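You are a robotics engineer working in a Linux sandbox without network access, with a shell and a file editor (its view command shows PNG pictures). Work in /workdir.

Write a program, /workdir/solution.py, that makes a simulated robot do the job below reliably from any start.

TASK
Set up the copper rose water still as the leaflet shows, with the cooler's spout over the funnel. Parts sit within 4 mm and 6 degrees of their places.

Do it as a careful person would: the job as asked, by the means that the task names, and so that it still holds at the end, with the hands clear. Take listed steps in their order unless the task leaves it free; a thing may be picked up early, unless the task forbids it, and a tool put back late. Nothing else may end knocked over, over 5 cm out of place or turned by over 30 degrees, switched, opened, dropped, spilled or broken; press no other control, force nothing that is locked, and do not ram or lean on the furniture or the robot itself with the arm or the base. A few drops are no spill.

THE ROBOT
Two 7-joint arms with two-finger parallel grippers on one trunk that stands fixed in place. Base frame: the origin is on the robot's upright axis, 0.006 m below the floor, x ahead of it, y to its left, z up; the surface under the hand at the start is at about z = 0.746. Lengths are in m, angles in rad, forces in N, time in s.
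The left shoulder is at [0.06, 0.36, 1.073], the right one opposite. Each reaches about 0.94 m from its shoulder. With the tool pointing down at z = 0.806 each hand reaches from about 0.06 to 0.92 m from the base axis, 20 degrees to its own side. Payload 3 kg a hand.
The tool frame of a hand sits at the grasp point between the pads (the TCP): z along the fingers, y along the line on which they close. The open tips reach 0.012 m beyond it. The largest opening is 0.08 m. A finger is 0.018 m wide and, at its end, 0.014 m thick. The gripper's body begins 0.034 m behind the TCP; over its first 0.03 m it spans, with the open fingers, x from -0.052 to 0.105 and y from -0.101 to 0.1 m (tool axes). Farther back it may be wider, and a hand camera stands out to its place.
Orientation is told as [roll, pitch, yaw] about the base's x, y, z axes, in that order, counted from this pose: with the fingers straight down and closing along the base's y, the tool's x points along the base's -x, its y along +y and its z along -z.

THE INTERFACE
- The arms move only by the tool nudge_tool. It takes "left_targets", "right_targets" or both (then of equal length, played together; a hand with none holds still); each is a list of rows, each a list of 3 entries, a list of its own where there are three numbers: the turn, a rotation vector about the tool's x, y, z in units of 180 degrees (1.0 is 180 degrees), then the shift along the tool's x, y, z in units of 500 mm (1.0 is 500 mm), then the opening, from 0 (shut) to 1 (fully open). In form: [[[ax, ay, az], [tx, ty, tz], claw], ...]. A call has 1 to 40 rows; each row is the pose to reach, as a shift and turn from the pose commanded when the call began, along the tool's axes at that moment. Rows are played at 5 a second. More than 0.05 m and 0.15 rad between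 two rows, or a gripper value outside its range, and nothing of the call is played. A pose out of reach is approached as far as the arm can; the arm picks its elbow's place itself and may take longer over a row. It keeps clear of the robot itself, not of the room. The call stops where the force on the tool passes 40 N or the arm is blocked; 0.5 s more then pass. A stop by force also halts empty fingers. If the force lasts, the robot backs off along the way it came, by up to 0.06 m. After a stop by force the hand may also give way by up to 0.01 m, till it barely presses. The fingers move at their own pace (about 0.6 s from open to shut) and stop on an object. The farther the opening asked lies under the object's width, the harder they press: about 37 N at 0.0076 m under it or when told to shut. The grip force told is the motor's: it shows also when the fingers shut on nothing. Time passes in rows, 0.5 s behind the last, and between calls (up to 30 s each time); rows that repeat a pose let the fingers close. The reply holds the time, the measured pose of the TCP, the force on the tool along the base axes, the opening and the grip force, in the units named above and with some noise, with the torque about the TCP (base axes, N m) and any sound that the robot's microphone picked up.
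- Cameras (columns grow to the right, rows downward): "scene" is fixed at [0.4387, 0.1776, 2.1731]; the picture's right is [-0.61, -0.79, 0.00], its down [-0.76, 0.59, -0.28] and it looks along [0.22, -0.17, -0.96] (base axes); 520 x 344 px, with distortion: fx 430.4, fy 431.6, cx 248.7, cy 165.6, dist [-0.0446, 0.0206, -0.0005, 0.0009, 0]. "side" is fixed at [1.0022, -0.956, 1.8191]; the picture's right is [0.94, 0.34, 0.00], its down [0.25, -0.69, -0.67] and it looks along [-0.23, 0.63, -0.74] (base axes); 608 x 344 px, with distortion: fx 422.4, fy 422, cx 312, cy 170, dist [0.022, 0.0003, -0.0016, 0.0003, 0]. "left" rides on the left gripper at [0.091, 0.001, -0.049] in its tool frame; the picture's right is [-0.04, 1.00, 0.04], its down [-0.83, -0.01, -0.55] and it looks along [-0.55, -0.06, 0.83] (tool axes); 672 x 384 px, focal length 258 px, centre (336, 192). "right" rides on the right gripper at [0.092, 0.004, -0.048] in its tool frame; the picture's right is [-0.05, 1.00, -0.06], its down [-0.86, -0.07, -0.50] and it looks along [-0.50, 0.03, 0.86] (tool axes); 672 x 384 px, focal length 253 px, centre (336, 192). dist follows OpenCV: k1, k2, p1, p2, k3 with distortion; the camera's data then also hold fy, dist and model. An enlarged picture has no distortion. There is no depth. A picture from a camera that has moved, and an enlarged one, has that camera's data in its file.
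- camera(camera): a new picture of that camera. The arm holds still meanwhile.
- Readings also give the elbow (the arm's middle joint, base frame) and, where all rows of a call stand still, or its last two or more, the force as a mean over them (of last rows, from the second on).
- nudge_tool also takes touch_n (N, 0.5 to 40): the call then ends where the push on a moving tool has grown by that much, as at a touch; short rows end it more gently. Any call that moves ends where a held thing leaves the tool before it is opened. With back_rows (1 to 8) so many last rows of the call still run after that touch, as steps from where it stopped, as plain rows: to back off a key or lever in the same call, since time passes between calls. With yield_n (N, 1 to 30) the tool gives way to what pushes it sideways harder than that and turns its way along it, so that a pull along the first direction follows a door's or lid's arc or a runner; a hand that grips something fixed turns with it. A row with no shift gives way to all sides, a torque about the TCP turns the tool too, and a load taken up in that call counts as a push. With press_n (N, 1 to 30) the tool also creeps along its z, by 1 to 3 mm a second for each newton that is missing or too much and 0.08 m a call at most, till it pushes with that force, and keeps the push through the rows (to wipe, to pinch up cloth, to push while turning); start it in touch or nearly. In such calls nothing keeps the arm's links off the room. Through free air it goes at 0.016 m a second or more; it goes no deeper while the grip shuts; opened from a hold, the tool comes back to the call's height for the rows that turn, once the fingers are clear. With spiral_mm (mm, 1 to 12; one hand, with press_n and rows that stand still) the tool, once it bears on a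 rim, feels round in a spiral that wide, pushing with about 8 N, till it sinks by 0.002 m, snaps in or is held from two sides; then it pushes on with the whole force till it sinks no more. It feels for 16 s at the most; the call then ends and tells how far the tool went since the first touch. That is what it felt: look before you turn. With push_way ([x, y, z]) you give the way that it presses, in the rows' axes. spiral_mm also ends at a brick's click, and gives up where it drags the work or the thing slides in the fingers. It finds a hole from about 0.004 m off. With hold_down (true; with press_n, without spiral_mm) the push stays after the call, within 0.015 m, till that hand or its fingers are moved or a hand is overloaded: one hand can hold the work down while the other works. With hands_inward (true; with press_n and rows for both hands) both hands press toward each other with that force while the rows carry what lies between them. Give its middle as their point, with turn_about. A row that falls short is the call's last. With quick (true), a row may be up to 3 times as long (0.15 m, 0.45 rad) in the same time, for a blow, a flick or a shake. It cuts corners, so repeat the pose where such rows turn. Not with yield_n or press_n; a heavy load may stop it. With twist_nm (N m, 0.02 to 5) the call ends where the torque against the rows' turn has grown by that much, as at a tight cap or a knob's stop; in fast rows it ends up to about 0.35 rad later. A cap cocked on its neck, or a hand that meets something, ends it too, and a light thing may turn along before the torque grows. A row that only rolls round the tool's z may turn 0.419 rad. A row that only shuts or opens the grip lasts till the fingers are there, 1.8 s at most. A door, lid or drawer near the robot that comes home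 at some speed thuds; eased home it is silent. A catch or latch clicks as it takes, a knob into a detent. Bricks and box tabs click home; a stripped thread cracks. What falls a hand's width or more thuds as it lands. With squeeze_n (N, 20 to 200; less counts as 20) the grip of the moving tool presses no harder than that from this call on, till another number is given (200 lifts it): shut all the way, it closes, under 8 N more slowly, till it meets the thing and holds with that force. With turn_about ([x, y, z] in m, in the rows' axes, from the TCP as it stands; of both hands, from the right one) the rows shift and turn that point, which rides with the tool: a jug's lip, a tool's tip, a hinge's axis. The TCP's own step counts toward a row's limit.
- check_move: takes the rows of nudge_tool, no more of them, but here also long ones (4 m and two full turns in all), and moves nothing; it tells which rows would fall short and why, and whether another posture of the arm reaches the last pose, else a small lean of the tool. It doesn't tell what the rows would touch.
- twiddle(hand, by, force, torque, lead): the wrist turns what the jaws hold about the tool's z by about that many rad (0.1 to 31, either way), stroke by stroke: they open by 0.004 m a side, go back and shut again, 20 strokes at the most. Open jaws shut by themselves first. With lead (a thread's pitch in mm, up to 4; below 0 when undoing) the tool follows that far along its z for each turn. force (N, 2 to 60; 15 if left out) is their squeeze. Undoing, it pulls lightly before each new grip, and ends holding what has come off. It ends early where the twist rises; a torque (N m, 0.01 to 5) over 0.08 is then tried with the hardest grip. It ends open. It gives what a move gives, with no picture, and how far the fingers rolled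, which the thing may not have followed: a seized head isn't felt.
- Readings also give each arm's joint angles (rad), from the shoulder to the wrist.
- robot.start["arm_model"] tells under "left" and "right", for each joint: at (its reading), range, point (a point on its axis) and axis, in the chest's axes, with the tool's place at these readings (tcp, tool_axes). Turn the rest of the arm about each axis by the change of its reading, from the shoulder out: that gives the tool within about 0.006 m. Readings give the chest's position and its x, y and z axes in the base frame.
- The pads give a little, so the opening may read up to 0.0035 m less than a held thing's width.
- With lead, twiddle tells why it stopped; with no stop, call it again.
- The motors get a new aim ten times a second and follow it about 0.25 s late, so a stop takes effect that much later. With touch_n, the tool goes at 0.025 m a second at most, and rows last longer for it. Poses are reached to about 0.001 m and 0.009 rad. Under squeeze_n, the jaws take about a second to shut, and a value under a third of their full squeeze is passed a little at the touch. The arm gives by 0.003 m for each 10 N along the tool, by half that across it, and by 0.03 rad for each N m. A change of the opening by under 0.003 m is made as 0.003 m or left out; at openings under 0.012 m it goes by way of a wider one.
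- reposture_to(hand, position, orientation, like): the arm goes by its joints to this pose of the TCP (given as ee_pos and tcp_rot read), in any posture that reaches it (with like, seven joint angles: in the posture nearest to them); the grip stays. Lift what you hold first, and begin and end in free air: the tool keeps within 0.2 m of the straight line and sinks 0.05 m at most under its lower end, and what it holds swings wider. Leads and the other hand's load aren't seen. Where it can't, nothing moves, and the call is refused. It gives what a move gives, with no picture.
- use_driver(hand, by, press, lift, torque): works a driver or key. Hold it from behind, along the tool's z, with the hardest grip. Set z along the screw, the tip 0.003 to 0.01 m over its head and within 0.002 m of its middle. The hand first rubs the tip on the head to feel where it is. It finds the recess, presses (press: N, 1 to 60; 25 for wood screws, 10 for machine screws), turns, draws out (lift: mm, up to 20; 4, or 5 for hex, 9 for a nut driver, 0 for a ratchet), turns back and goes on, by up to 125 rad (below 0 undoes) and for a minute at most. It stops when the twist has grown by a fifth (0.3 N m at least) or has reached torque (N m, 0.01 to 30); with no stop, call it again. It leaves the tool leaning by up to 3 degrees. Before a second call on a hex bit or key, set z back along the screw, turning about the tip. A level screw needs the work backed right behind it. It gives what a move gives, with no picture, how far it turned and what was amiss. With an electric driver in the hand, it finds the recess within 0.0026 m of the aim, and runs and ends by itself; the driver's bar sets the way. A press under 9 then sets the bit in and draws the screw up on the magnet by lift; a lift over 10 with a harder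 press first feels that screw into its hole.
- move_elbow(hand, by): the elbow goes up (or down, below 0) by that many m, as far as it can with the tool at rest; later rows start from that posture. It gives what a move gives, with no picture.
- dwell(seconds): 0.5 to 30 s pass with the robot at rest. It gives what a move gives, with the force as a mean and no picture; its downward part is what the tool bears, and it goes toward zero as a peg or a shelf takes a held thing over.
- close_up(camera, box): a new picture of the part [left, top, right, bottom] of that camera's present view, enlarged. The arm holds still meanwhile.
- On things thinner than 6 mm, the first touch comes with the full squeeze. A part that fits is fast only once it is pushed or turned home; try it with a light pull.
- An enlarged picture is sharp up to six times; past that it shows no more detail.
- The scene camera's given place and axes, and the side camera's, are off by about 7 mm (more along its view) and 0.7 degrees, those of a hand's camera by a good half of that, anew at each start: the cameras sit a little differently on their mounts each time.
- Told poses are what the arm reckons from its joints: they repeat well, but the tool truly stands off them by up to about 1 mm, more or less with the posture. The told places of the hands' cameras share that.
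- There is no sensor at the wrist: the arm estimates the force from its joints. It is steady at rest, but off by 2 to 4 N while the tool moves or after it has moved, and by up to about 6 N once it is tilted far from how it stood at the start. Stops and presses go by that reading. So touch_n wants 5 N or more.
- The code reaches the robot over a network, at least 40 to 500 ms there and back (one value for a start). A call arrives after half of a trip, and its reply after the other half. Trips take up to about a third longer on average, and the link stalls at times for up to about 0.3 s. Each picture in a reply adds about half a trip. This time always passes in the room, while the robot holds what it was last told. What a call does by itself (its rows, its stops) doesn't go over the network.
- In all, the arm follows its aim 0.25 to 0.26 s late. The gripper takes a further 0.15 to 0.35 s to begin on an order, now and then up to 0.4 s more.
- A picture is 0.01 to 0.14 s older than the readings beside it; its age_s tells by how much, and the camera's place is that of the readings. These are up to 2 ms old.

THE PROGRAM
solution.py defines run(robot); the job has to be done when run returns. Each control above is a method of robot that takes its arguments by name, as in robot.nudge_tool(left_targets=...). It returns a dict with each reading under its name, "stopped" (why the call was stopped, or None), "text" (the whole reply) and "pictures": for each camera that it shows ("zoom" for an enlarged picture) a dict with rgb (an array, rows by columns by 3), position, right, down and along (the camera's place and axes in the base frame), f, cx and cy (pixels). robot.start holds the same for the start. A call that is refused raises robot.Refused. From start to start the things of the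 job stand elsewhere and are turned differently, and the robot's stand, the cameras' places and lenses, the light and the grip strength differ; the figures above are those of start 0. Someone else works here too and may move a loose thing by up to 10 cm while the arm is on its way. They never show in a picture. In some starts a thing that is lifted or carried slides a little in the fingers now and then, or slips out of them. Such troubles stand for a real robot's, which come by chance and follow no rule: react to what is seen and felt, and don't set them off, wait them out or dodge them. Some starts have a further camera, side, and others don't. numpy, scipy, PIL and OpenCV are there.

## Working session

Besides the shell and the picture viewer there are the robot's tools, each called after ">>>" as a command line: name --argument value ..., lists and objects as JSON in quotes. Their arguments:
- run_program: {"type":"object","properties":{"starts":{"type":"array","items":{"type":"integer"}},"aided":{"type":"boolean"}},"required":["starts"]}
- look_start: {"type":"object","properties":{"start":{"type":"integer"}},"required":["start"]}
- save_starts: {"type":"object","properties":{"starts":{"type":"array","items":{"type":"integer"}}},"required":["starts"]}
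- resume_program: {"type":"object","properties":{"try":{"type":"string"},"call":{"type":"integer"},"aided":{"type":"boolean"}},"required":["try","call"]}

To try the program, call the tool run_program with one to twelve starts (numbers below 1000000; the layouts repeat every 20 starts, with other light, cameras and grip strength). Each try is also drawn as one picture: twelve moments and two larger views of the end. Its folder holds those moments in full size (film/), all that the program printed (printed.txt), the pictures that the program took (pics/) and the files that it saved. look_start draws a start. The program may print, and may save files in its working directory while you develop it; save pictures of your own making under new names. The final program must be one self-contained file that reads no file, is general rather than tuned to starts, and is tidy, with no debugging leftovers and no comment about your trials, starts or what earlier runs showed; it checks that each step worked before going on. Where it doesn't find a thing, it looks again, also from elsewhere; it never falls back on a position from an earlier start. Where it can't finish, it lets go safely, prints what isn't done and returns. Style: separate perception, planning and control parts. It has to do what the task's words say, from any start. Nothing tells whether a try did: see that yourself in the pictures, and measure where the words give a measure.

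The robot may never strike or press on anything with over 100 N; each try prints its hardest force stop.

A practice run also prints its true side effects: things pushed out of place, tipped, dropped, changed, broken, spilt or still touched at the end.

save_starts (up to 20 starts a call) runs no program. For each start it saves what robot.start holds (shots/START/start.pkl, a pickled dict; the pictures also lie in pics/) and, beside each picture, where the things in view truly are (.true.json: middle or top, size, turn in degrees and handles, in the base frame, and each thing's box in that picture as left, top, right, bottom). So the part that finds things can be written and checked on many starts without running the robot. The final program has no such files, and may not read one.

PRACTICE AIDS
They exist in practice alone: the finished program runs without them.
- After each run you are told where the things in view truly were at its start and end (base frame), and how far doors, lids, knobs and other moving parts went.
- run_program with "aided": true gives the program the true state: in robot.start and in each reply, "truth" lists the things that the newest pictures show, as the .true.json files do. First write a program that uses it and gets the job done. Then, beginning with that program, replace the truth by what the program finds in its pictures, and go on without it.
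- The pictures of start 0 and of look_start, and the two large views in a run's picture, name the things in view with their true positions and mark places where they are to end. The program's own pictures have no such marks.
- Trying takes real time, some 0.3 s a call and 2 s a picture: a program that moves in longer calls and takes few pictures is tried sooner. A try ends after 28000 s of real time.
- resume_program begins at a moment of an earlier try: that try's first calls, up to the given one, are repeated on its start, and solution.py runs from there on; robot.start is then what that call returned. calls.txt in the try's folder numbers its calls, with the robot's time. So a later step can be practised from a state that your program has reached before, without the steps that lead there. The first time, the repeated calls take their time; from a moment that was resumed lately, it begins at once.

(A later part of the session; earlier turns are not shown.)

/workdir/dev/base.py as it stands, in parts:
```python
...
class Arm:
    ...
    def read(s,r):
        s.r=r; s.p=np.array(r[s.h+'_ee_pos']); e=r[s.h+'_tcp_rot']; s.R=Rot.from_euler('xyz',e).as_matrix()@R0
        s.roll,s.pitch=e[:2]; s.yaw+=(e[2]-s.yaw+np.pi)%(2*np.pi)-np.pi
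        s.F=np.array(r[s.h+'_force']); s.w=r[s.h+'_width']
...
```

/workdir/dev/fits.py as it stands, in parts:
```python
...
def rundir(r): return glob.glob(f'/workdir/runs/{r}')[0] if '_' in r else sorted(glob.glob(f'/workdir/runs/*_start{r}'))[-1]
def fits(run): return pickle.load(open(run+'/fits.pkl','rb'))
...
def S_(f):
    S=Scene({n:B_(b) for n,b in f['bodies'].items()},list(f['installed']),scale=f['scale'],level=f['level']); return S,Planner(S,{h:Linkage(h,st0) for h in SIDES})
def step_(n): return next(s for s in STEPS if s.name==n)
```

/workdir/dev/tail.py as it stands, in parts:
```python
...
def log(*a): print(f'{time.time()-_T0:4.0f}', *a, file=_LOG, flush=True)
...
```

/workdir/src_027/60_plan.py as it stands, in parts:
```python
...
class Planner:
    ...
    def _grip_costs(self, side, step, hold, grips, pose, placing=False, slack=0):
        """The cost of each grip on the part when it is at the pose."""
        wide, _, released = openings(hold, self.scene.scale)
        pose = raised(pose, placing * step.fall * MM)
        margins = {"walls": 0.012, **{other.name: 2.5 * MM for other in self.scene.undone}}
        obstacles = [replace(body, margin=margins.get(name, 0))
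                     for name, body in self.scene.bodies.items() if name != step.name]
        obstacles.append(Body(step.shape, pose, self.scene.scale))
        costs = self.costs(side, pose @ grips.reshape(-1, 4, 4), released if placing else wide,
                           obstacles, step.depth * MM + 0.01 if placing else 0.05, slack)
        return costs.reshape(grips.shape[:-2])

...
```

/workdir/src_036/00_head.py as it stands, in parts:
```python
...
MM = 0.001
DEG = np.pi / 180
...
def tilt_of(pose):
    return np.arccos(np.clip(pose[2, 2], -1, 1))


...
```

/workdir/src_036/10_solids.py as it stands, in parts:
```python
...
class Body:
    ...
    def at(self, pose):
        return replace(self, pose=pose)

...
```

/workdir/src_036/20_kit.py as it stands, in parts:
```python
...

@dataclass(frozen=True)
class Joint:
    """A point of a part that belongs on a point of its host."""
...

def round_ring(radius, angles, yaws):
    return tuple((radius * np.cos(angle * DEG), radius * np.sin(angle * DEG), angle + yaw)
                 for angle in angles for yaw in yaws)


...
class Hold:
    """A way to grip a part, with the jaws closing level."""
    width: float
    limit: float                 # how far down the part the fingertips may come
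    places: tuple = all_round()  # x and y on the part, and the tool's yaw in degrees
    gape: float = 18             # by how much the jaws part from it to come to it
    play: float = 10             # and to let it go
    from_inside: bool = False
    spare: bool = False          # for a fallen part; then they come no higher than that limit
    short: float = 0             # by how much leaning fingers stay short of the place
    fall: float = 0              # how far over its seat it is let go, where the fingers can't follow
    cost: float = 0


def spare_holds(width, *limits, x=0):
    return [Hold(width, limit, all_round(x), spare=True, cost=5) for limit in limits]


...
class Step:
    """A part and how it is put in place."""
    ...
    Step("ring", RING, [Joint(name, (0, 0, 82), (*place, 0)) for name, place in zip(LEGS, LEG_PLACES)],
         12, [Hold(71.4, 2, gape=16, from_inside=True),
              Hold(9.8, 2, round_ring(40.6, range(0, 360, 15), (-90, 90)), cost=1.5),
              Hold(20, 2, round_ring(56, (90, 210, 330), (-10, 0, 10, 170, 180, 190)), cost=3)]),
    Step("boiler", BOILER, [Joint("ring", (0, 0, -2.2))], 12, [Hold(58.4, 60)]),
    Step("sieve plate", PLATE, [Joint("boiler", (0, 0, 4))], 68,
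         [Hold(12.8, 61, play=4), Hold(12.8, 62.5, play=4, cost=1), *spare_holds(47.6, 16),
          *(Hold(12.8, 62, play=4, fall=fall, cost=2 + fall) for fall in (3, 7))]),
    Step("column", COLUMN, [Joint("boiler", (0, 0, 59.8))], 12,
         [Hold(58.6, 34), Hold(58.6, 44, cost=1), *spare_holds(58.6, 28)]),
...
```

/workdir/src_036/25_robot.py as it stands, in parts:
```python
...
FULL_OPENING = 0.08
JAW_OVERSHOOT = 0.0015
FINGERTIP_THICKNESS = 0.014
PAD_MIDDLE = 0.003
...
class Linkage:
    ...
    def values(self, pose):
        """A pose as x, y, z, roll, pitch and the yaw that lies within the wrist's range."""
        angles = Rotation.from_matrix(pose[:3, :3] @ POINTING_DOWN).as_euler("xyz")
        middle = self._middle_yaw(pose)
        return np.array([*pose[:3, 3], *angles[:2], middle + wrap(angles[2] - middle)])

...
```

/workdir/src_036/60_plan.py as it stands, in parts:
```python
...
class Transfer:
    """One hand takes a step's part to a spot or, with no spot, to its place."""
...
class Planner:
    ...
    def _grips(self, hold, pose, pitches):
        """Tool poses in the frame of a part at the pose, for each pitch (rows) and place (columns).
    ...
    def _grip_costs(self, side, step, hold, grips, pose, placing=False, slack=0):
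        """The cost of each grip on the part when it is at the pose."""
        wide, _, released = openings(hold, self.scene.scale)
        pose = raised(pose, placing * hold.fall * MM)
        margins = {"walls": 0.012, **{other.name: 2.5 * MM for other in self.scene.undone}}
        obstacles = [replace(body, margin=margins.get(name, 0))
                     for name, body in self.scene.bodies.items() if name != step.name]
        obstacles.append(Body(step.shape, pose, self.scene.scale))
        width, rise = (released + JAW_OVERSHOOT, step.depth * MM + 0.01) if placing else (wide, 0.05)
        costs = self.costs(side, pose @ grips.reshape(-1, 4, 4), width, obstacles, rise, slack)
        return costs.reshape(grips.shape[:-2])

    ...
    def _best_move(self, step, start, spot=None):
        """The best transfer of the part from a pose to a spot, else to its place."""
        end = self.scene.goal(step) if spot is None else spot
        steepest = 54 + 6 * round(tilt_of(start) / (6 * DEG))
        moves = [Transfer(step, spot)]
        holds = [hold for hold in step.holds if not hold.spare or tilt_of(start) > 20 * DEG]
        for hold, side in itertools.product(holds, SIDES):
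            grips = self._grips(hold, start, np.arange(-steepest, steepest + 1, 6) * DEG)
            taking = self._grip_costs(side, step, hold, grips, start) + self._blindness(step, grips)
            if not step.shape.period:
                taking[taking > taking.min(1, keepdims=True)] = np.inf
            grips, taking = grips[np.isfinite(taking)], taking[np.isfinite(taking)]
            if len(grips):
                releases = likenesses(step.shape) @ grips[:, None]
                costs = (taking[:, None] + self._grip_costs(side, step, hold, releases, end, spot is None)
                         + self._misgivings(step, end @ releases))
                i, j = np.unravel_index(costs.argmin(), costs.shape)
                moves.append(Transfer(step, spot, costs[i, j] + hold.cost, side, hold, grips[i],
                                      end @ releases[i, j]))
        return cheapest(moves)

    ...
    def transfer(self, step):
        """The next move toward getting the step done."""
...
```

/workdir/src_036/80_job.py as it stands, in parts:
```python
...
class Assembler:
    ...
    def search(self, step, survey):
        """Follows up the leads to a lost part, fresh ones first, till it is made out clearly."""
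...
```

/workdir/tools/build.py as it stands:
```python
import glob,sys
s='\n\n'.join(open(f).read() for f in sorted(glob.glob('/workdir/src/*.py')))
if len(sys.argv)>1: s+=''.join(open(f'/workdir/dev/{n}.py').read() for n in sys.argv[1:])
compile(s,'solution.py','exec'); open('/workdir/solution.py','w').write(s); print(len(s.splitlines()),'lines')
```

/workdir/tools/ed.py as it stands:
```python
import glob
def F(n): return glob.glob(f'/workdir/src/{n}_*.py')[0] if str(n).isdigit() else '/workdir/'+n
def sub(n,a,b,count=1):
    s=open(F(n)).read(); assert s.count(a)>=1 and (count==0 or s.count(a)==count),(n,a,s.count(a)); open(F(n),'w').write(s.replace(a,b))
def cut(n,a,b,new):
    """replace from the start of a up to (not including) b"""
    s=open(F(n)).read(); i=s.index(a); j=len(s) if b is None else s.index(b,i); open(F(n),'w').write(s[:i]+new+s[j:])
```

View /workdir/pics/m.png

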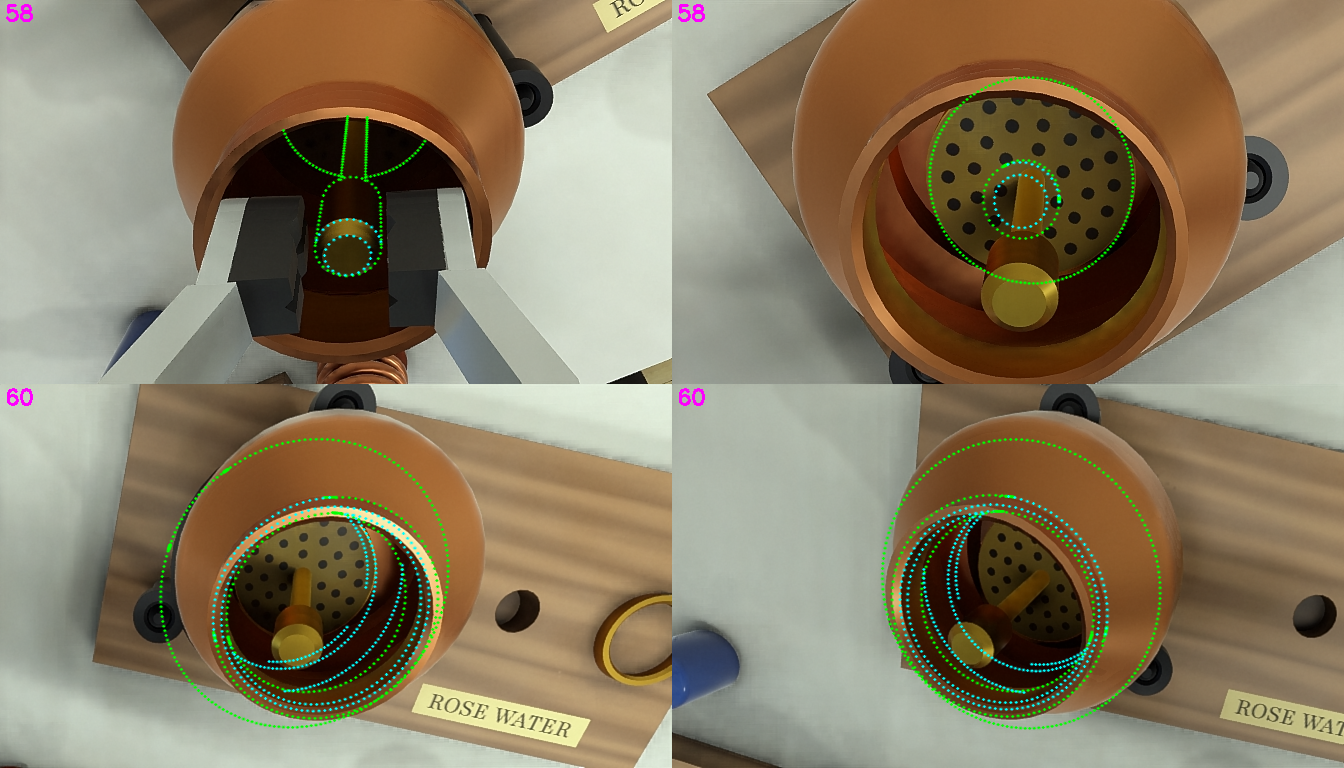

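```bash
cd /workdir; python - <<'E'
import glob,re,collections,numpy as np
W={'sieve plate':(12.8,4),'petal sieve':(13,5),'first leg':(11.8,10),'second leg':(11.8,10),'third leg':(11.8,10)}
for d in sorted(glob.glob('runs/03[46]_start*')+glob.glob('runs/029_start*')):
    L=open(d+'/log.txt').read().split('\n'); sc=float(re.search(r'scale ([\d.]+)','\n'.join(L))[1]); o=[]
    for i,l in enumerate(L):
        m=re.search(r'== (.*?) (left|right) hold (\d).*yaw \[ *(-?[\d.]+)',l)
        if m: cur=m[1]; pit=m[4]
        if 'RELEASE' in l and cur in W:
            ws=[float(re.search(r' w ([\d.]+)',x)[1]) for x in L[i+1:i+4] if ' mv ' in x]; a=W[cur][0]*sc+W[cur][1]
            o.append((f'P{pit}:' if cur=='sieve plate' else '')+'/'.join(f'{w-a:+.1f}' for w in ws[:2]))
    print(d[5:],f'{sc:.3f}',*o)
E
```

```text
029_start40 0.957 -0.1/-0.1 +0.1/+0.1 +0.1/+0.1 P18.:-0.3/-0.3 -0.4/-0.4
029_start45 0.946 +0.5/+0.5 +0.1/+0.1 +0.1/+0.1 P18.:+0.2/+0.2 -0.2/-0.2
029_start48 0.925 -0.0/-0.0 -0.0/-0.0 -0.0/-0.0 P0.:-0.0/-0.0 -0.1/-0.1
029_start49 0.967 +0.1/+0.1 -0.0/-0.0 +0.2/+0.2 P24.:+0.0/+0.0 -0.3/-0.3
029_start50 0.978 -0.0/-0.0 -0.4/-0.4 -0.4/-0.4 P25.6:+40.5/+40.5 P52.:-0.2/-0.2 +0.1/+0.1
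029_start51 0.945 -0.0/-0.0 -0.0/-0.0 -0.0/-0.0 P24.:-0.3/-0.3 -0.3/-0.3
029_start52 0.975 +0.2/+0.2 +0.1/+0.1 +0.2/+0.2 P12.:-0.1/-0.1 -0.2/-0.2
029_start53 0.984 +0.3/+0.3 +0.3/+0.3 +0.3/+0.3 P-12.:+0.1/+0.1 +0.0/+0.0
034_start54 0.976 +0.3/+0.3 -0.1/-0.1 +0.3/+0.3 P18.:+0.2/+0.2 -0.4/-0.4
034_start55 0.929 +0.2/+0.2 +0.2/+0.2 +0.2/+0.2 P12.:+0.0/+0.0 +0.1/+0.1
034_start56 0.935 -0.0/-0.0 -0.0/-0.0 +0.3/+0.3 P18.:-0.1/-0.1 -0.4/-0.4
034_start57 0.950 +0.3/+0.3 +0.3/+0.3 +0.1/+0.1 P12.:+0.2/+0.2 +0.1/+0.1
034_start58 0.948 +0.0/+0.0 +0.0/+0.0 +0.2/+0.2 P18.:-0.2/-0.2 -0.3/-0.3
034_start59 0.944 +0.2/+0.2 +0.2/+0.2 +0.2/+0.2 P18.:-0.4/-0.4 -0.3/-0.3
034_start65 0.946 +0.1/+0.1 +0.1/+0.1 +0.1/+0.1 P18.:-0.1/-0.1 -0.2/-0.2
034_start74 0.977 +0.1/+0.1 +0.3/+0.3 +0.1/+0.1 P18.:-0.2/-0.2 -0.4/-0.4
036_start180 0.956 +0.0/+0.0 +0.2/+0.2 +0.2/+0.2 P18.:-1.0/-0.8 -0.1/-0.1
036_start62 0.965 +0.1/+0.1 -0.1/-0.1 +0.1/+0.1 P30.:-0.1/-0.1 -0.2/-0.2
036_start63 0.927 -0.0/-0.0 +0.2/+0.2 -0.0/-0.0 P24.:-0.1/-0.1 +0.2/+0.2
036_start66 0.977 -0.1/-0.1 +0.1/+0.1 +0.3/+0.3 P18.:-0.5/-0.0 +0.0/+0.0
036_start67 0.985 +0.2/+0.2 -0.0/-0.0 +0.2/+0.2 P-6.:+0.1/+0.1 -0.2/-0.2
036_start81 0.996 +0.0/+0.0 +0.0/+0.0 +0.0/+0.0 P18.:+0.2/+0.2 +0.1/+0.1
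036_start84 0.972 +0.1/+0.1 +0.1/+0.1 +0.1/+0.1 P30.:+0.2/+0.2 -0.2/-0.2
036_start85 0.946 +0.1/+0.1 +0.1/+0.1 +0.1/+0.1 P18.:+0.1/+0.4 +0.1/+0.1
```

```bash
cd /workdir; PYTHONPATH=tools python - <<'E'
from ed import *
sub(60,"""        width, rise = (released + JAW_OVERSHOOT, step.depth * MM + 0.01) if placing else (wide, 0.05)
        costs = self.costs(side, pose @ grips.reshape(-1, 4, 4), width, obstacles, rise, slack)
""","""        costs = self.costs(side, pose @ grips.reshape(-1, 4, 4), released if placing else wide,
                           obstacles, step.depth * MM + 0.01 if placing else 0.05, slack)
""")
sub(25,"JAW_OVERSHOOT = 0.0015\n","")
cut(20,"         [Hold(12.8, 61, play=4), Hold(12.8, 62.5",'    Step("column"',"""         [Hold(12.8, 61.5, play=3, fall=2, least_lean=24), Hold(12.8, 61, play=4, fall=8, cost=6),
          Hold(47.6, 16, spare=True, cost=5)]),
""")
sub(20,"Hold(47.6, 16, spare=True, cost=5)","*spare_holds(47.6, 16)")
sub(20,"    cost: float = 0\n\n\ndef spare","    least_lean: float = 0        # so that only an edge of each fingertip dips into a narrow neck\n    cost: float = 0\n\n\ndef spare")
sub(60,"""        moves = [Transfer(step, spot)]
        holds""","""        pitches, moves = np.arange(-steepest, steepest + 1, 6), [Transfer(step, spot)]
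        holds""")
sub(60,"self._grips(hold, start, np.arange(-steepest, steepest + 1, 6) * DEG)","self._grips(hold, start, pitches[abs(pitches) >= hold.least_lean] * DEG)")
E
(timeout 550 python dev/plate.py no 0 1 2 3 4 5 6 7 8 9 10 11 12 13 14 15 16 17 18 19 | cut -d' ' -f1,4,6,8,10 | tr '\n' ';' > /tmp/a.txt 2>&1 &  timeout 550 python dev/plate.py re 5 17:.92 > /tmp/b.txt 2>&1; wait); cat /tmp/a.txt; echo; cat /tmp/b.txt
awk '/== ring/{f=1} /== boiler/{f=0} f' runs/036_start84/log.txt | grep -E "==|load|SETB|RELE|RESU|thud|STOP" | sed -E 's/ q \[[^]]*\]//; s/ +/ /g' | cut -c1-140; grep -h "== ring" runs/0[23]*/log.txt | grep -v "hold 0" | cut -c1-80 | head -20
```

```text
0 2.60 l24 f2 c3.7;1 3.17 r24 f2 c3.6;2 2.62 l24 f2 c4.1;3 1.90 l24 f2 c3.7;4 3.06 l30 f2 c4.2;5 2.35 l24 f2 c3.7;6 2.88 l24 f2 c3.6;7 3.12 l24 f2 c3.6;8 1.89 r24 f2 c3.6;9 2.64 l24 f2 c3.7;10 2.89 l24 f2 c3.5;11 2.34 r24 f2 c3.8;12 2.87 l24 f2 c3.6;13 3.11 r24 f2 c3.6;14 2.88 r24 f2 c3.6;15 1.90 r24 f2 c3.7;16 2.12 l24 f2 c3.7;17 2.37 l24 f2 c3.6;18 2.37 r24 f2 c3.8;19 2.34 l24 f2 c3.7;
5 0.946 gap 2.35 sieve l24 lim61.5 f2 g18 c3.7 0s | gap 2.35 sieve r24 lim61.5 f2 g3 c6.0 | gap 2.35 sieve r-24 lim61.5 f2 g3 c6.5 | gap 2.35 sieve l24 lim61.5 f2 g3 c6.1
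17 0.920 gap 1.87 sieve l24 lim61.5 f2 g18 c3.7 0s | gap 1.87 sieve l24 lim61.5 f2 g3 c6.2 | gap 2.05 sieve l30 lim61.5 f2 g3 c6.6 | gap 2.05 sieve l30 lim61.5 f2 g3 c6.6
 442 == ring left hold 2 cost 10.2 pitch,yaw [-18. -84.9] 
 485 load #41 q 0.43 rot [-0.1 -0.3 -1.7] foot [-0.8 0.6 0.4] tilt [-0.2 0. ] 
 485 SETBACK the ring was not made out in the fingers
 488 load #42 q 0.44 rot [-0.9 -0.3 -1.6] foot [-0.8 0.3 -0.1] tilt [-0.1 0.8] 
 488 SETBACK the ring was not made out in the fingers
 494 mv c214 t518 l n16 {'touch_n': 7} [822. 160.7 756.7] [ -0.1 -18. -84.8] F [ 1.2 -0.9 -0.1] w 17.6 STOP stopped in row 13 (left hand): t
 574 == ring left hold 2 cost 9.3 pitch,yaw [-18.2 -77.5] 
 608 load #52 q 0.42 rot [15.3 3.7 0.5] foot [ -0.3 3.7 -13.1] tilt [ 3.7 -15. ] NOTE ring slid
 608 SETBACK the ring was not made out in the fingers
 611 load #53 q 0.38 rot [-0.6 -0.3 -0.7] foot [-0.3 0.1 -0.1] tilt [-0.3 0.7] 
 611 SETBACK the ring was not made out in the fingers
 616 mv c283 t703 l n16 {'touch_n': 7} [833.7 157.8 757.2] [ 0. -17.9 -77.5] F [ 0.6 -0.8 1.4] w 17.6 STOP stopped in row 12 (left hand): th
 695 == ring left hold 1 cost 7.4 pitch,yaw [ 24.2 -205.3] 
 727 load #63 q 0.77 rot [ 1.3 -0. -4.1] foot [-1.2 1.6 -1.8] tilt [-0.2 -1.3] NOTE ring slid
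 732 load #64 q 0.82 rot [ 0.7 -0.6 0. ] foot [ 0.6 -0. -0.2] tilt [-0.6 -0.9] 
 737 mv c350 t882 l n15 {'touch_n': 7} [847.7 -10. 842.1] [ 2.3 24.6 162.9] F [ 1.2 -1. 1.2] w 8.0 STOP stopped in row 13 (left hand): the f
 737 RELEASE off [ 0.6 -0.2 -0.4] F [ 1.2 -1. 1.2]
 745 RESULT ring off [ 0. -0.1 -0. ] tilt 0.2 yaw 0.2 q 0.82
 634 == ring left hold 1 cost 17.5 pitch,yaw [  42.  -142.6] SPOT [615.7   7.4 7
 399 == ring left hold 1 cost 9.2 pitch,yaw [  36.  -163.5] 
 416 == ring left hold 1 cost 15.8 pitch,yaw [ 42.  112.5] SPOT [710.2 482.2 738
 340 == ring left hold 1 cost 15.6 pitch,yaw [ 42.  112.5] SPOT [712.9 485.9 738
 813 == ring left hold 1 cost 7.0 pitch,yaw [36.  80.2] 
 415 == ring left hold 1 cost 7.2 pitch,yaw [-18.  -76.9] 
 429 == ring left hold 1 cost 9.1 pitch,yaw [  36.  -163.6] 
 416 == ring left hold 1 cost 7.0 pitch,yaw [36.  80.1] 
 555 == ring left hold 1 cost 6.7 pitch,yaw [  24.  -124.4] 
 387 == ring left hold 1 cost 11.2 pitch,yaw [  54.  -119.3] 
 368 == ring left hold 1 cost 7.0 pitch,yaw [36.  80.1] 
 391 == ring left hold 1 cost 9.1 pitch,yaw [  36.  -163.5] 
 465 == ring left hold 1 cost 7.1 pitch,yaw [-18.  -76.9] 
 442 == ring left hold 2 cost 10.2 pitch,yaw [-18.  -84.9] 
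 574 == ring left hold 2 cost 9.3 pitch,yaw [-18.2 -77.5] 
 695 == ring left hold 1 cost 7.4 pitch,yaw [  24.2 -205.3] 
```

```bash
cd /workdir/dev; python fits.py 036_start84 2 40 41 52 63 | tail -n 3
```

```text
(no output)
```

View /workdir/pics/m.png

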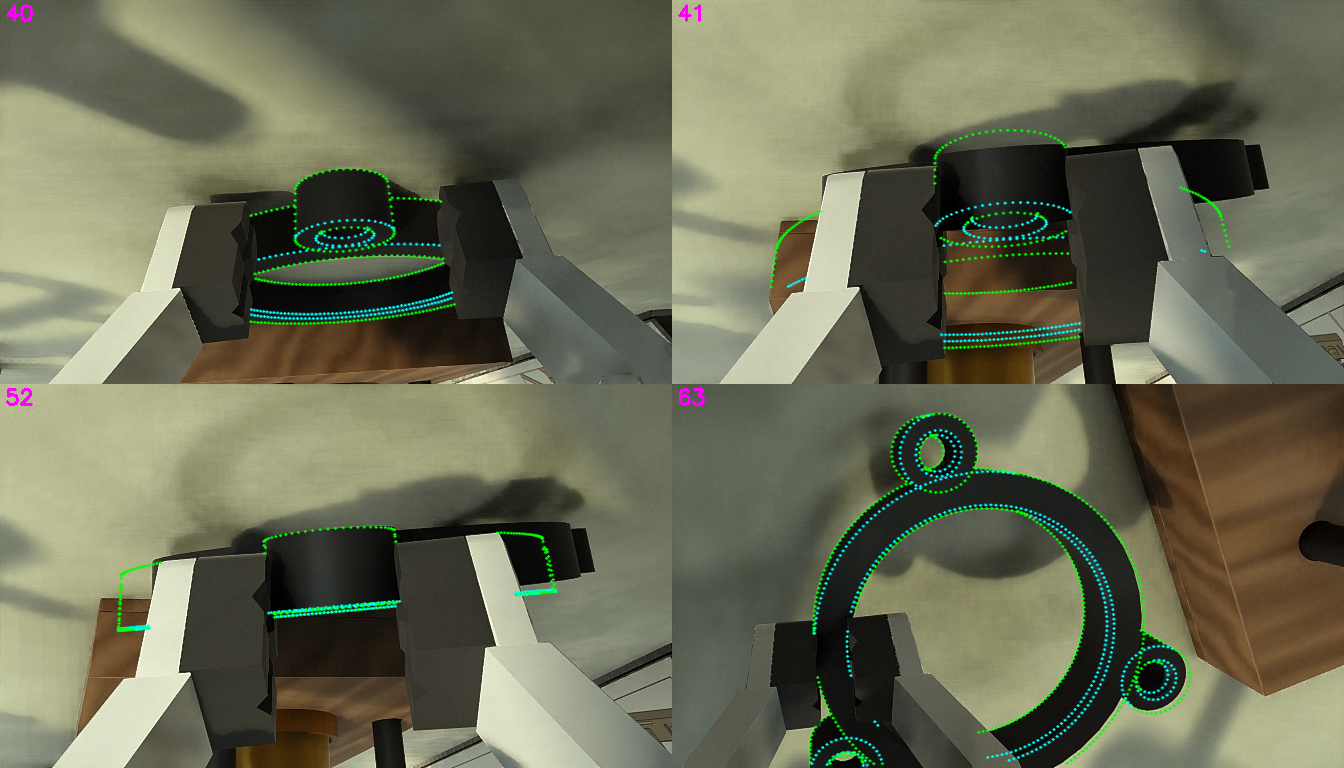

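```bash
cd /workdir; PYTHONPATH=tools python - <<'E'
from ed import *
sub(20,"""(-90, 90)), cost=1.5),
              Hold(20, 2, round_ring(56, (90, 210, 330), (-10, 0, 10, 170, 180, 190)), cost=3)]),""","(-90, 90)), cost=1.5)]),")
E
cat > dev/w6.py <<'E'
from fits import *
import time
for a in sys.argv[1:]:
    r,name=a.split(':')
    F,_=fits(rundir(r)); f=[f for f in F if f['kind']=='plan' and f['name']==name][0]; S,P=S_(f); st=step_(f['name'])
    for k in range(5):
        t0=time.time(); T=P.transfer(st)
        if T.side is None or np.isinf(T.cost): print(r,st.name,'INF',f'{time.time()-t0:.0f}s'); break
        b=S.bodies[T.step.name]; print(r,T.step.name,T.side,T.hold and (T.hold.width,T.hold.limit,T.hold.short,T.hold.gape),round(T.cost,1),P.linkages[T.side].values(b.pose@T.grip)*[1,1,1,57,57,57],'' if T.spot is None else (T.spot[:3,3]-b.origin,round(tilt_of(T.spot)/DEG)),f'{time.time()-t0:.0f}s')
        if T.spot is None: break
        S.bodies[T.step.name]=b.at(T.spot)
E
cd dev; timeout 500 python w6.py 036_start84:ring; cd ..; timeout 500 python dev/plan.py 4 4:1 4:5 4:9 4:12 2:3 2:7
```

```text
036_start84 ring left (71.4, 2, 0, 16) 11.6 [  0.84   0.1    0.75   0.   -11.94 -34.7 ] (array([-0.22, -0.28,  0.  ]), 0) 3s
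036_start84 ring right (71.4, 2, 0, 16) 3.9 [ 0.62 -0.18  0.75  0.   17.91 94.51]  0s
4 burn r24*:6 ring l-12:12> colu r18*:4 cool l-12:9> (19s)
4:1 ring l-18:12> cool l-12:9> (19s)
4:5 boar r24:1>>26mm,9 colu r18*:4 cool l-6:9> (16s)
4:9 ring l-18:11> cool l-12:9> (20s)
4:12 boar l24:1>>19mm,7 colu r18*:4 cool l-6:9> (16s)
2:3 firs r30*:7 colu l24*:4 (3s)
2:7 dome r42:5 cool r-24*:6 pipe r-36:7 (3s)
```

```bash
cd /workdir; PYTHONPATH=tools python - <<'E'
from ed import *
cut(20,"def round_ring","@dataclass(frozen=True)\nclass Hold",'''def astride_ring(radius):
    return tuple((radius * np.cos(angle * DEG), radius * np.sin(angle * DEG), angle + yaw)
                 for angle in range(0, 360, 15) for yaw in (-90, 90))


''')
sub(20,"""12, [Hold(71.4, 2, gape=16, from_inside=True),
              Hold(9.8, 2, round_ring(40.6, range(0, 360, 15), (-90, 90)), cost=1.5)]),""","12, [Hold(71.4, 2, gape=16, from_inside=True), Hold(9.8, 2, astride_ring(40.6), cost=1.5)]),")
E
python tools/build.py tail; python tools/lint.py; cat runs/02[2-9]*/log.txt runs/03*/log.txt | grep -oP "== \K.*? hold \d" | sed -E 's/ (left|right)//; s/(first|second|third) //' | sort | uniq -c | awk '{$1=$1};1' | tr '\n' ';'
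```

```text
2422 lines
long lines [] total 2304
11 board hold 0;74 boiler hold 0;63 burner hold 0;19 burner hold 1;62 coil hold 0;2 coil hold 9;48 column hold 0;29 column hold 1;52 cooler hold 0;13 cooler hold 1;1 cooler hold 9;66 dome hold 0;54 funnel hold 0;218 leg hold 0;15 leg hold 1;1 leg hold 9;67 petal sieve hold 0;66 phial hold 0;4 phial hold 1;1 phial hold 2;2 phial hold 9;64 pillar hold 0;1 pillar hold 1;1 pillar hold 2;8 pillar hold 9;65 pipe hold 0;2 pipe hold 2;2 pipe hold 3;68 ring hold 0;11 ring hold 1;2 ring hold 2;75 sieve plate hold 0;1 sieve plate hold 1;1 sieve plate hold 9;50 thermometer hold 0;2 thermometer hold 1;2 thermometer hold 9;
```

>>> run_program --starts '[200,86,124,68,75,97,78,79]'

```text
start 200: the program ran to its end; ended at 1910 s after 717 calls; force stops 0; side effects: none; picture: runs/037_start200/film.png
truly, at the start (base frame, m): spirit burner middle [0.76, 0.174, 0.765], turned -102.0 degrees; tripod leg middle [0.642, -0.464, 0.795], turned 47.0 degrees; tripod leg middle [0.637, -0.421, 0.795], turned 1.0 degrees; tripod leg middle [0.632, -0.378, 0.795], turned 81.0 degrees; tripod ring middle [0.849, 0.186, 0.751], turned -103.0 degrees; copper boiler middle [0.648, 0.309, 0.781], turned -113.0 degrees; sieve plate middle [0.615, 0.015, 0.781], turned -78.0 degrees; copper column middle [0.735, -0.446, 0.776], turned -85.0 degrees; petal sieve middle [0.722, -0.515, 0.772], turned -88.0 degrees; copper dome middle [0.861, 0.352, 0.777], turned -122.0 degrees; wooden pillar middle [0.883, -0.361, 0.812], turned 39.0 degrees; blue phial middle [0.63, -0.048, 0.776], turned -104.0 degrees; small funnel middle [0.881, -0.428, 0.774], turned -59.0 degrees; copper cooler middle [0.726, -0.342, 0.782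], turned -85.0 degrees; cooling coil middle [0.745, 0.322, 0.787], turned -112.0 degrees; swan neck pipe middle [0.68, 0.136, 0.798], turned 83.0 degrees
truly, at the end (base frame, m): spirit burner middle [0.804, -0.002, 0.787], turned 52.0 degrees; tripod leg middle [0.776, 0.039, 0.795], turned -80.0 degrees; tripod leg middle [0.783, -0.047, 0.795], turned -61.0 degrees; tripod leg middle [0.854, 0.001, 0.795], turned -151.0 degrees; tripod ring middle [0.812, -0.002, 0.834], turned -86.0 degrees; copper boiler middle [0.805, -0.002, 0.861], turned 42.0 degrees; sieve plate middle [0.805, -0.003, 0.865], turned 156.0 degrees; copper column middle [0.805, -0.002, 0.914], turned 69.0 degrees; petal sieve middle [0.804, -0.002, 0.931], turned 122.0 degrees; copper dome middle [0.805, -0.002, 0.963], turned 163.0 degrees; wooden pillar middle [0.812, -0.122, 0.811], turned 85.0 degrees; blue phial middle [0.817, -0.181, 0.797], turned -50.0 degrees; small funnel middle [0.818, -0.182, 0.832], turned 77.0 degrees; copper cooler middle [0.814, -0.139, 0.894], turned -86.0 degrees; cooling coil middle [0.811, -0.122, 0.915], turned 144.0 degrees; swan neck pipe middle [0.808, -0.062, 0.99], turned -87.0 degrees
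Setback: the boiler is not where it was.
Setback: the coil slipped out of the fingers.
The still is set up.

start 86: the program ran to its end; ended at 1610 s after 622 calls; force stops 0; side effects: none; picture: runs/037_start86/film.png
truly, at the start (base frame, m): spirit burner middle [0.72, -0.545, 0.754], turned -88.0 degrees; tripod leg middle [0.606, 0.234, 0.785], turned 102.0 degrees; tripod leg middle [0.605, 0.19, 0.785], turned 145.0 degrees; tripod leg middle [0.604, 0.146, 0.785], turned -73.0 degrees; tripod ring middle [0.85, 0.199, 0.74], turned -72.0 degrees; copper boiler middle [0.862, 0.323, 0.77], turned -101.0 degrees; sieve plate middle [0.639, 0.316, 0.77], turned -72.0 degrees; copper column middle [0.658, -0.184, 0.765], turned -101.0 degrees; petal sieve middle [0.731, 0.357, 0.761], turned -85.0 degrees; copper dome middle [0.769, -0.408, 0.766], turned -74.0 degrees; wooden pillar middle [0.596, -0.377, 0.802], turned 45.0 degrees; blue phial middle [0.683, 0.172, 0.765], turned -57.0 degrees; small funnel middle [0.596, -0.308, 0.763], turned -20.0 degrees; copper cooler middle [0.79, -0.307, 0.772], turned -95.0 degrees; cooling coil middle [0.612, 0.086, 0.776], turned -77.0 degrees; swan neck pipe middle [0.912, -0.373, 0.788], turned 54.0 degrees
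truly, at the end (base frame, m): spirit burner middle [0.796, -0.004, 0.776], turned 98.0 degrees; tripod leg middle [0.846, 0.002, 0.785], turned -170.0 degrees; tripod leg middle [0.765, 0.037, 0.785], turned -118.0 degrees; tripod leg middle [0.775, -0.051, 0.785], turned -107.0 degrees; tripod ring middle [0.803, -0.003, 0.824], turned -84.0 degrees; copper boiler middle [0.796, -0.004, 0.852], turned -124.0 degrees; sieve plate middle [0.795, -0.003, 0.856], turned 104.0 degrees; copper column middle [0.796, -0.004, 0.906], turned 95.0 degrees; petal sieve middle [0.796, -0.004, 0.924], turned 71.0 degrees; copper dome middle [0.797, -0.004, 0.956], turned -98.0 degrees; wooden pillar middle [0.808, -0.126, 0.8], turned 171.0 degrees; blue phial middle [0.816, -0.187, 0.787], turned 19.0 degrees; small funnel middle [0.816, -0.188, 0.822], turned -156.0 degrees; copper cooler middle [0.81, -0.143, 0.886], turned -84.0 degrees; cooling coil middle [0.809, -0.125, 0.907], turned -40.0 degrees; swan neck pipe middle [0.802, -0.065, 0.983], turned -84.0 degrees
The still is set up.

start 124: the program ran to its end; ended at 1869 s after 805 calls; force stops 0; side effects: none; picture: runs/037_start124/film.png
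truly, at the start (base frame, m): spirit burner middle [0.712, 0.118, 0.758], turned -83.0 degrees; tripod leg middle [0.6, -0.315, 0.789], turned -77.0 degrees; tripod leg middle [0.588, -0.357, 0.789], turned -143.0 degrees; tripod leg middle [0.575, -0.399, 0.789], turned 126.0 degrees; tripod ring middle [0.846, 0.1, 0.744], turned -115.0 degrees; copper boiler middle [0.725, -0.325, 0.774], turned -87.0 degrees; sieve plate middle [0.64, 0.304, 0.774], turned -114.0 degrees; copper column middle [0.691, -0.567, 0.769], turned -136.0 degrees; petal sieve middle [0.664, 0.01, 0.765], turned -92.0 degrees; copper dome middle [0.734, 0.274, 0.77], turned -90.0 degrees; wooden pillar middle [0.865, -0.392, 0.806], turned 128.0 degrees; blue phial middle [0.655, -0.056, 0.769], turned -69.0 degrees; small funnel middle [0.846, -0.457, 0.767], turned 63.0 degrees; copper cooler middle [0.869, 0.295, 0.775], turned -83.0 degrees; cooling coil middle [0.744, -0.445, 0.78], turned -71.0 degrees; swan neck pipe middle [0.634, 0.146, 0.792], turned -112.0 degrees
truly, at the end (base frame, m): spirit burner middle [0.835, -0.048, 0.78], turned 160.0 degrees; tripod leg middle [0.885, -0.054, 0.789], turned 68.0 degrees; tripod leg middle [0.804, -0.088, 0.789], turned 86.0 degrees; tripod leg middle [0.815, -0.001, 0.789], turned 57.0 degrees; tripod ring middle [0.83, -0.054, 0.828], turned 143.0 degrees; copper boiler middle [0.836, -0.048, 0.856], turned 97.0 degrees; sieve plate middle [0.837, -0.047, 0.86], turned 28.0 degrees; copper column middle [0.835, -0.048, 0.909], turned 37.0 degrees; petal sieve middle [0.834, -0.048, 0.927], turned 42.0 degrees; copper dome middle [0.836, -0.047, 0.959], turned 20.0 degrees; wooden pillar middle [0.82, -0.169, 0.804], turned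 177.0 degrees; blue phial middle [0.812, -0.229, 0.791], turned -66.0 degrees; small funnel middle [0.812, -0.229, 0.826], turned 83.0 degrees; copper cooler middle [0.819, -0.186, 0.889], turned -97.0 degrees; cooling coil middle [0.821, -0.169, 0.91], turned -43.0 degrees; swan neck pipe middle [0.828, -0.109, 0.986], turned -97.0 degrees
Setback: the right hand was stopped on its way.
Setback: the right hand was stopped on its way.
The still is set up.

start 68: the program ran to its end; ended at 1579 s after 705 calls; force stops 0; side effects: none; picture: runs/037_start68/film.png
truly, at the start (base frame, m): spirit burner middle [0.732, 0.128, 0.763], turned -85.0 degrees; tripod leg middle [0.642, 0.175, 0.791], turned -16.0 degrees; tripod leg middle [0.642, 0.133, 0.791], turned -48.0 degrees; tripod leg middle [0.642, 0.091, 0.791], turned 96.0 degrees; tripod ring middle [0.846, 0.153, 0.749], turned -59.0 degrees; copper boiler middle [0.874, 0.308, 0.777], turned -100.0 degrees; sieve plate middle [0.591, -0.018, 0.777], turned -85.0 degrees; copper column middle [0.778, 0.325, 0.773], turned -85.0 degrees; petal sieve middle [0.742, -0.42, 0.769], turned -92.0 degrees; copper dome middle [0.604, -0.126, 0.774], turned -89.0 degrees; wooden pillar middle [0.588, -0.322, 0.808], turned 25.0 degrees; blue phial middle [0.692, -0.545, 0.773], turned -57.0 degrees; small funnel middle [0.602, -0.385, 0.771], turned 11.0 degrees; copper cooler middle [0.632, -0.224, 0.779], turned -86.0 degrees; cooling coil middle [0.654, 0.254, 0.783], turned -84.0 degrees; swan neck pipe middle [0.82, -0.429, 0.794], turned -92.0 degrees
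truly, at the end (base frame, m): spirit burner middle [0.757, -0.05, 0.783], turned 54.0 degrees; tripod leg middle [0.744, -0.096, 0.791], turned 20.0 degrees; tripod leg middle [0.723, -0.015, 0.791], turned -144.0 degrees; tripod leg middle [0.804, -0.037, 0.791], turned 5.0 degrees; tripod ring middle [0.765, -0.048, 0.828], turned -76.0 degrees; copper boiler middle [0.757, -0.05, 0.855], turned -95.0 degrees; sieve plate middle [0.758, -0.051, 0.859], turned -149.0 degrees; copper column middle [0.757, -0.05, 0.906], turned 69.0 degrees; petal sieve middle [0.758, -0.05, 0.923], turned -105.0 degrees; copper dome middle [0.758, -0.05, 0.953], turned -124.0 degrees; wooden pillar middle [0.786, -0.162, 0.806], turned 92.0 degrees; blue phial middle [0.8, -0.218, 0.793], turned -82.0 degrees; small funnel middle [0.8, -0.218, 0.826], turned 3.0 degrees; copper cooler middle [0.791, -0.178, 0.887], turned -76.0 degrees; cooling coil middle [0.787, -0.163, 0.906], turned -21.0 degrees; swan neck pipe middle [0.773, -0.107, 0.979], turned -75.0 degrees
Setback: the burner slipped out of the fingers.
Setback: the petal sieve is not where it was.
The still is set up.

start 75: the program ran to its end; ended at 1409 s after 658 calls; force stops 0; side effects: none; picture: runs/037_start75/film.png
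truly, at the start (base frame, m): spirit burner middle [0.721, 0.231, 0.758], turned -62.0 degrees; tripod leg middle [0.61, 0.212, 0.787], turned 105.0 degrees; tripod leg middle [0.62, 0.171, 0.787], turned 117.0 degrees; tripod leg middle [0.63, 0.13, 0.787], turned -124.0 degrees; tripod ring middle [0.924, 0.166, 0.744], turned -68.0 degrees; copper boiler middle [0.853, 0.316, 0.773], turned -105.0 degrees; sieve plate middle [0.72, -0.384, 0.773], turned -92.0 degrees; copper column middle [0.767, 0.322, 0.768], turned -65.0 degrees; petal sieve middle [0.678, -0.096, 0.764], turned -114.0 degrees; copper dome middle [0.632, 0.358, 0.769], turned -97.0 degrees; wooden pillar middle [0.656, -0.2, 0.803], turned -97.0 degrees; blue phial middle [0.64, 0.078, 0.768], turned -109.0 degrees; small funnel middle [0.668, -0.264, 0.766], turned 71.0 degrees; copper cooler middle [0.787, -0.267, 0.774], turned -94.0 degrees; cooling coil middle [0.822, -0.473, 0.779], turned -104.0 degrees; swan neck pipe middle [0.899, -0.319, 0.789], turned -69.0 degrees
truly, at the end (base frame, m): spirit burner middle [0.762, 0.044, 0.778], turned -114.0 degrees; tripod leg middle [0.716, 0.054, 0.787], turned 20.0 degrees; tripod leg middle [0.778, -0.002, 0.787], turned -178.0 degrees; tripod ring middle [0.766, 0.037, 0.824], turned -162.0 degrees; copper boiler middle [0.764, 0.045, 0.851], turned 144.0 degrees; sieve plate middle [0.765, 0.045, 0.855], turned 66.0 degrees; copper column middle [0.765, 0.045, 0.902], turned -77.0 degrees; petal sieve middle [0.765, 0.044, 0.919], turned -36.0 degrees; copper dome middle [0.765, 0.045, 0.95], turned 111.0 degrees; wooden pillar middle [0.85, -0.034, 0.801], turned -109.0 degrees; blue phial middle [0.894, -0.072, 0.788], turned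 -30.0 degrees; small funnel middle [0.894, -0.071, 0.822], turned 140.0 degrees; copper cooler middle [0.863, -0.045, 0.883], turned -42.0 degrees; cooling coil middle [0.85, -0.033, 0.903], turned -16.0 degrees; swan neck pipe middle [0.808, 0.006, 0.976], turned -43.0 degrees; thermometer middle [0.794, 0.019, 1.019], turned 129.0 degrees
Setback: the boiler is not where it was.
The still is set up.

start 97: the program ran to its end; ended at 1651 s after 642 calls; force stops 0; side effects: none; picture: runs/037_start97/film.png
truly, at the start (base frame, m): spirit burner middle [0.718, 0.211, 0.762], turned -72.0 degrees; tripod leg middle [0.62, 0.295, 0.792], turned -90.0 degrees; tripod leg middle [0.604, 0.255, 0.792], turned -121.0 degrees; tripod leg middle [0.588, 0.215, 0.792], turned -53.0 degrees; tripod ring middle [0.839, 0.266, 0.748], turned -109.0 degrees; copper boiler middle [0.903, 0.41, 0.777], turned -67.0 degrees; sieve plate middle [0.64, 0.131, 0.777], turned -83.0 degrees; copper column middle [0.697, 0.404, 0.773], turned -113.0 degrees; petal sieve middle [0.681, 0.021, 0.769], turned -100.0 degrees; copper dome middle [0.59, 0.431, 0.774], turned -96.0 degrees; wooden pillar middle [0.658, -0.24, 0.809], turned 24.0 degrees; blue phial middle [0.747, -0.294, 0.773], turned -91.0 degrees; small funnel middle [0.645, -0.305, 0.771], turned 97.0 degrees; copper cooler middle [0.653, -0.101, 0.779], turned -98.0 degrees; cooling coil middle [0.776, -0.243, 0.784], turned -61.0 degrees; swan neck pipe middle [0.894, -0.279, 0.795], turned -69.0 degrees
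truly, at the end (base frame, m): spirit burner middle [0.83, 0.12, 0.783], turned 88.0 degrees; tripod leg middle [0.803, 0.077, 0.792], turned 123.0 degrees; tripod leg middle [0.878, 0.118, 0.792], turned -7.0 degrees; tripod leg middle [0.805, 0.163, 0.792], turned 1.0 degrees; tripod ring middle [0.836, 0.119, 0.83], turned -91.0 degrees; copper boiler middle [0.829, 0.119, 0.857], turned -48.0 degrees; sieve plate middle [0.829, 0.121, 0.861], turned 139.0 degrees; copper column middle [0.829, 0.119, 0.91], turned 56.0 degrees; petal sieve middle [0.829, 0.119, 0.927], turned 48.0 degrees; copper dome middle [0.83, 0.119, 0.958], turned 72.0 degrees; wooden pillar middle [0.825, 0.001, 0.807], turned -127.0 degrees; blue phial middle [0.824, -0.059, 0.794], turned -162.0 degrees; small funnel middle [0.826, -0.059, 0.828], turned 47.0 degrees; copper cooler middle [0.824, -0.016, 0.89], turned -91.0 degrees; cooling coil middle [0.825, 0.0, 0.91], turned -173.0 degrees; swan neck pipe middle [0.827, 0.059, 0.985], turned -92.0 degrees
Setback: the sieve plate is not where it was.
The still is set up.

start 78: the program ran to its end; ended at 1859 s after 715 calls; force stops 0; side effects: none; picture: runs/037_start78/film.png
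truly, at the start (base frame, m): spirit burner middle [0.617, 0.378, 0.769], turned -131.0 degrees; tripod leg middle [0.626, 0.28, 0.798], turned -176.0 degrees; tripod leg middle [0.633, 0.238, 0.798], turned 19.0 degrees; tripod leg middle [0.641, 0.196, 0.798], turned 118.0 degrees; tripod ring middle [0.887, 0.214, 0.754], turned -99.0 degrees; copper boiler middle [0.743, 0.315, 0.784], turned -135.0 degrees; sieve plate middle [0.68, 0.063, 0.784], turned -77.0 degrees; copper column middle [0.857, 0.385, 0.779], turned -69.0 degrees; petal sieve middle [0.65, -0.106, 0.775], turned -74.0 degrees; copper dome middle [0.727, 0.154, 0.78], turned -89.0 degrees; wooden pillar middle [0.64, -0.318, 0.815], turned -17.0 degrees; blue phial middle [0.678, -0.488, 0.779], turned -72.0 degrees; small funnel middle [0.638, -0.251, 0.777], turned -18.0 degrees; copper cooler middle [0.724, -0.316, 0.785], turned -82.0 degrees; cooling coil middle [0.769, -0.384, 0.79], turned -84.0 degrees; swan neck pipe middle [0.848, -0.407, 0.801], turned 78.0 degrees
truly, at the end (base frame, m): spirit burner middle [0.815, 0.03, 0.789], turned 90.0 degrees; tripod leg middle [0.783, -0.009, 0.798], turned 15.0 degrees; tripod leg middle [0.798, 0.076, 0.798], turned -92.0 degrees; tripod leg middle [0.864, 0.021, 0.798], turned -11.0 degrees; tripod ring middle [0.823, 0.028, 0.836], turned -100.0 degrees; copper boiler middle [0.816, 0.029, 0.864], turned 25.0 degrees; sieve plate middle [0.815, 0.028, 0.867], turned 10.0 degrees; copper column middle [0.817, 0.029, 0.916], turned -88.0 degrees; petal sieve middle [0.816, 0.028, 0.933], turned 45.0 degrees; copper dome middle [0.816, 0.028, 0.964], turned 90.0 degrees; wooden pillar middle [0.795, -0.088, 0.813], turned 101.0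 degrees; blue phial middle [0.785, -0.146, 0.8], turned -72.0 degrees; small funnel middle [0.785, -0.145, 0.834], turned 101.0 degrees; copper cooler middle [0.792, -0.104, 0.896], turned -100.0 degrees; cooling coil middle [0.794, -0.088, 0.916], turned -60.0 degrees; swan neck pipe middle [0.805, -0.031, 0.991], turned -101.0 degrees
Setback: the boiler is not where it was.
Setback: the sieve plate slipped out of the fingers.
The still is set up.

start 79: the program ran to its end; ended at 4676 s after 1438 calls; force stops 0; side effects: none; picture: runs/037_start79/film.png
truly, at the start (base frame, m): spirit burner middle [0.682, 0.221, 0.753], turned -90.0 degrees; tripod leg middle [0.606, 0.291, 0.783], turned 35.0 degrees; tripod leg middle [0.603, 0.249, 0.783], turned 24.0 degrees; tripod leg middle [0.601, 0.206, 0.783], turned 134.0 degrees; tripod ring middle [0.827, 0.239, 0.739], turned -114.0 degrees; copper boiler middle [0.822, 0.367, 0.768], turned -77.0 degrees; sieve plate middle [0.659, 0.109, 0.768], turned -95.0 degrees; copper column middle [0.693, 0.339, 0.764], turned -125.0 degrees; petal sieve middle [0.594, -0.071, 0.76], turned -75.0 degrees; copper dome middle [0.725, 0.43, 0.765], turned -97.0 degrees; wooden pillar middle [0.612, -0.423, 0.8], turned 129.0 degrees; blue phial middle [0.75, -0.428, 0.764], turned -102.0 degrees; small funnel middle [0.611, -0.357, 0.762], turned -72.0 degrees; copper cooler middle [0.621, -0.177, 0.77], turned -91.0 degrees; cooling coil middle [0.757, -0.257, 0.775], turned -108.0 degrees; swan neck pipe middle [0.881, -0.354, 0.785], turned 119.0 degrees
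truly, at the end (base frame, m): spirit burner middle [0.808, 0.015, 0.774], turned 166.0 degrees; tripod leg middle [0.857, 0.022, 0.783], turned 114.0 degrees; tripod leg middle [0.789, -0.029, 0.783], turned 14.0 degrees; tripod leg middle [0.779, 0.056, 0.783], turned 34.0 degrees; tripod ring middle [0.806, 0.009, 0.82], turned 156.0 degrees; copper boiler middle [0.809, 0.017, 0.848], turned -137.0 degrees; sieve plate middle [0.811, 0.017, 0.852], turned 101.0 degrees; copper column middle [0.81, 0.017, 0.9], turned 11.0 degrees; petal sieve middle [0.811, 0.018, 0.917], turned 32.0 degrees; copper dome middle [0.81, 0.018, 0.948], turned 59.0 degrees; wooden pillar middle [0.822, -0.101, 0.798], turned 85.0 degrees; blue phial middle [0.828, -0.161, 0.784], turned -136.0 degrees; small funnel middle [0.828, -0.16, 0.819], turned -138.0 degrees; copper cooler middle [0.824, -0.118, 0.88], turned -84.0 degrees; cooling coil middle [0.822, -0.1, 0.9], turned -129.0 degrees; swan neck pipe middle [0.592, 0.057, 0.74], turned -154.0 degrees
Setback: the pipe is not where it was.
Setback: the pipe is not where it was.
Setback: the pipe was not found.
Setback: the pipe was not found.
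Setback: the pipe was not found.
Setback: the pipe was not found.
Setback: the pipe was not found.
Setback: the pipe was not found.
Setback: the pipe was not found.
Setback: the pipe was not found.
Setback: the pipe was not found.
Not done: pipe, thermometer.
```

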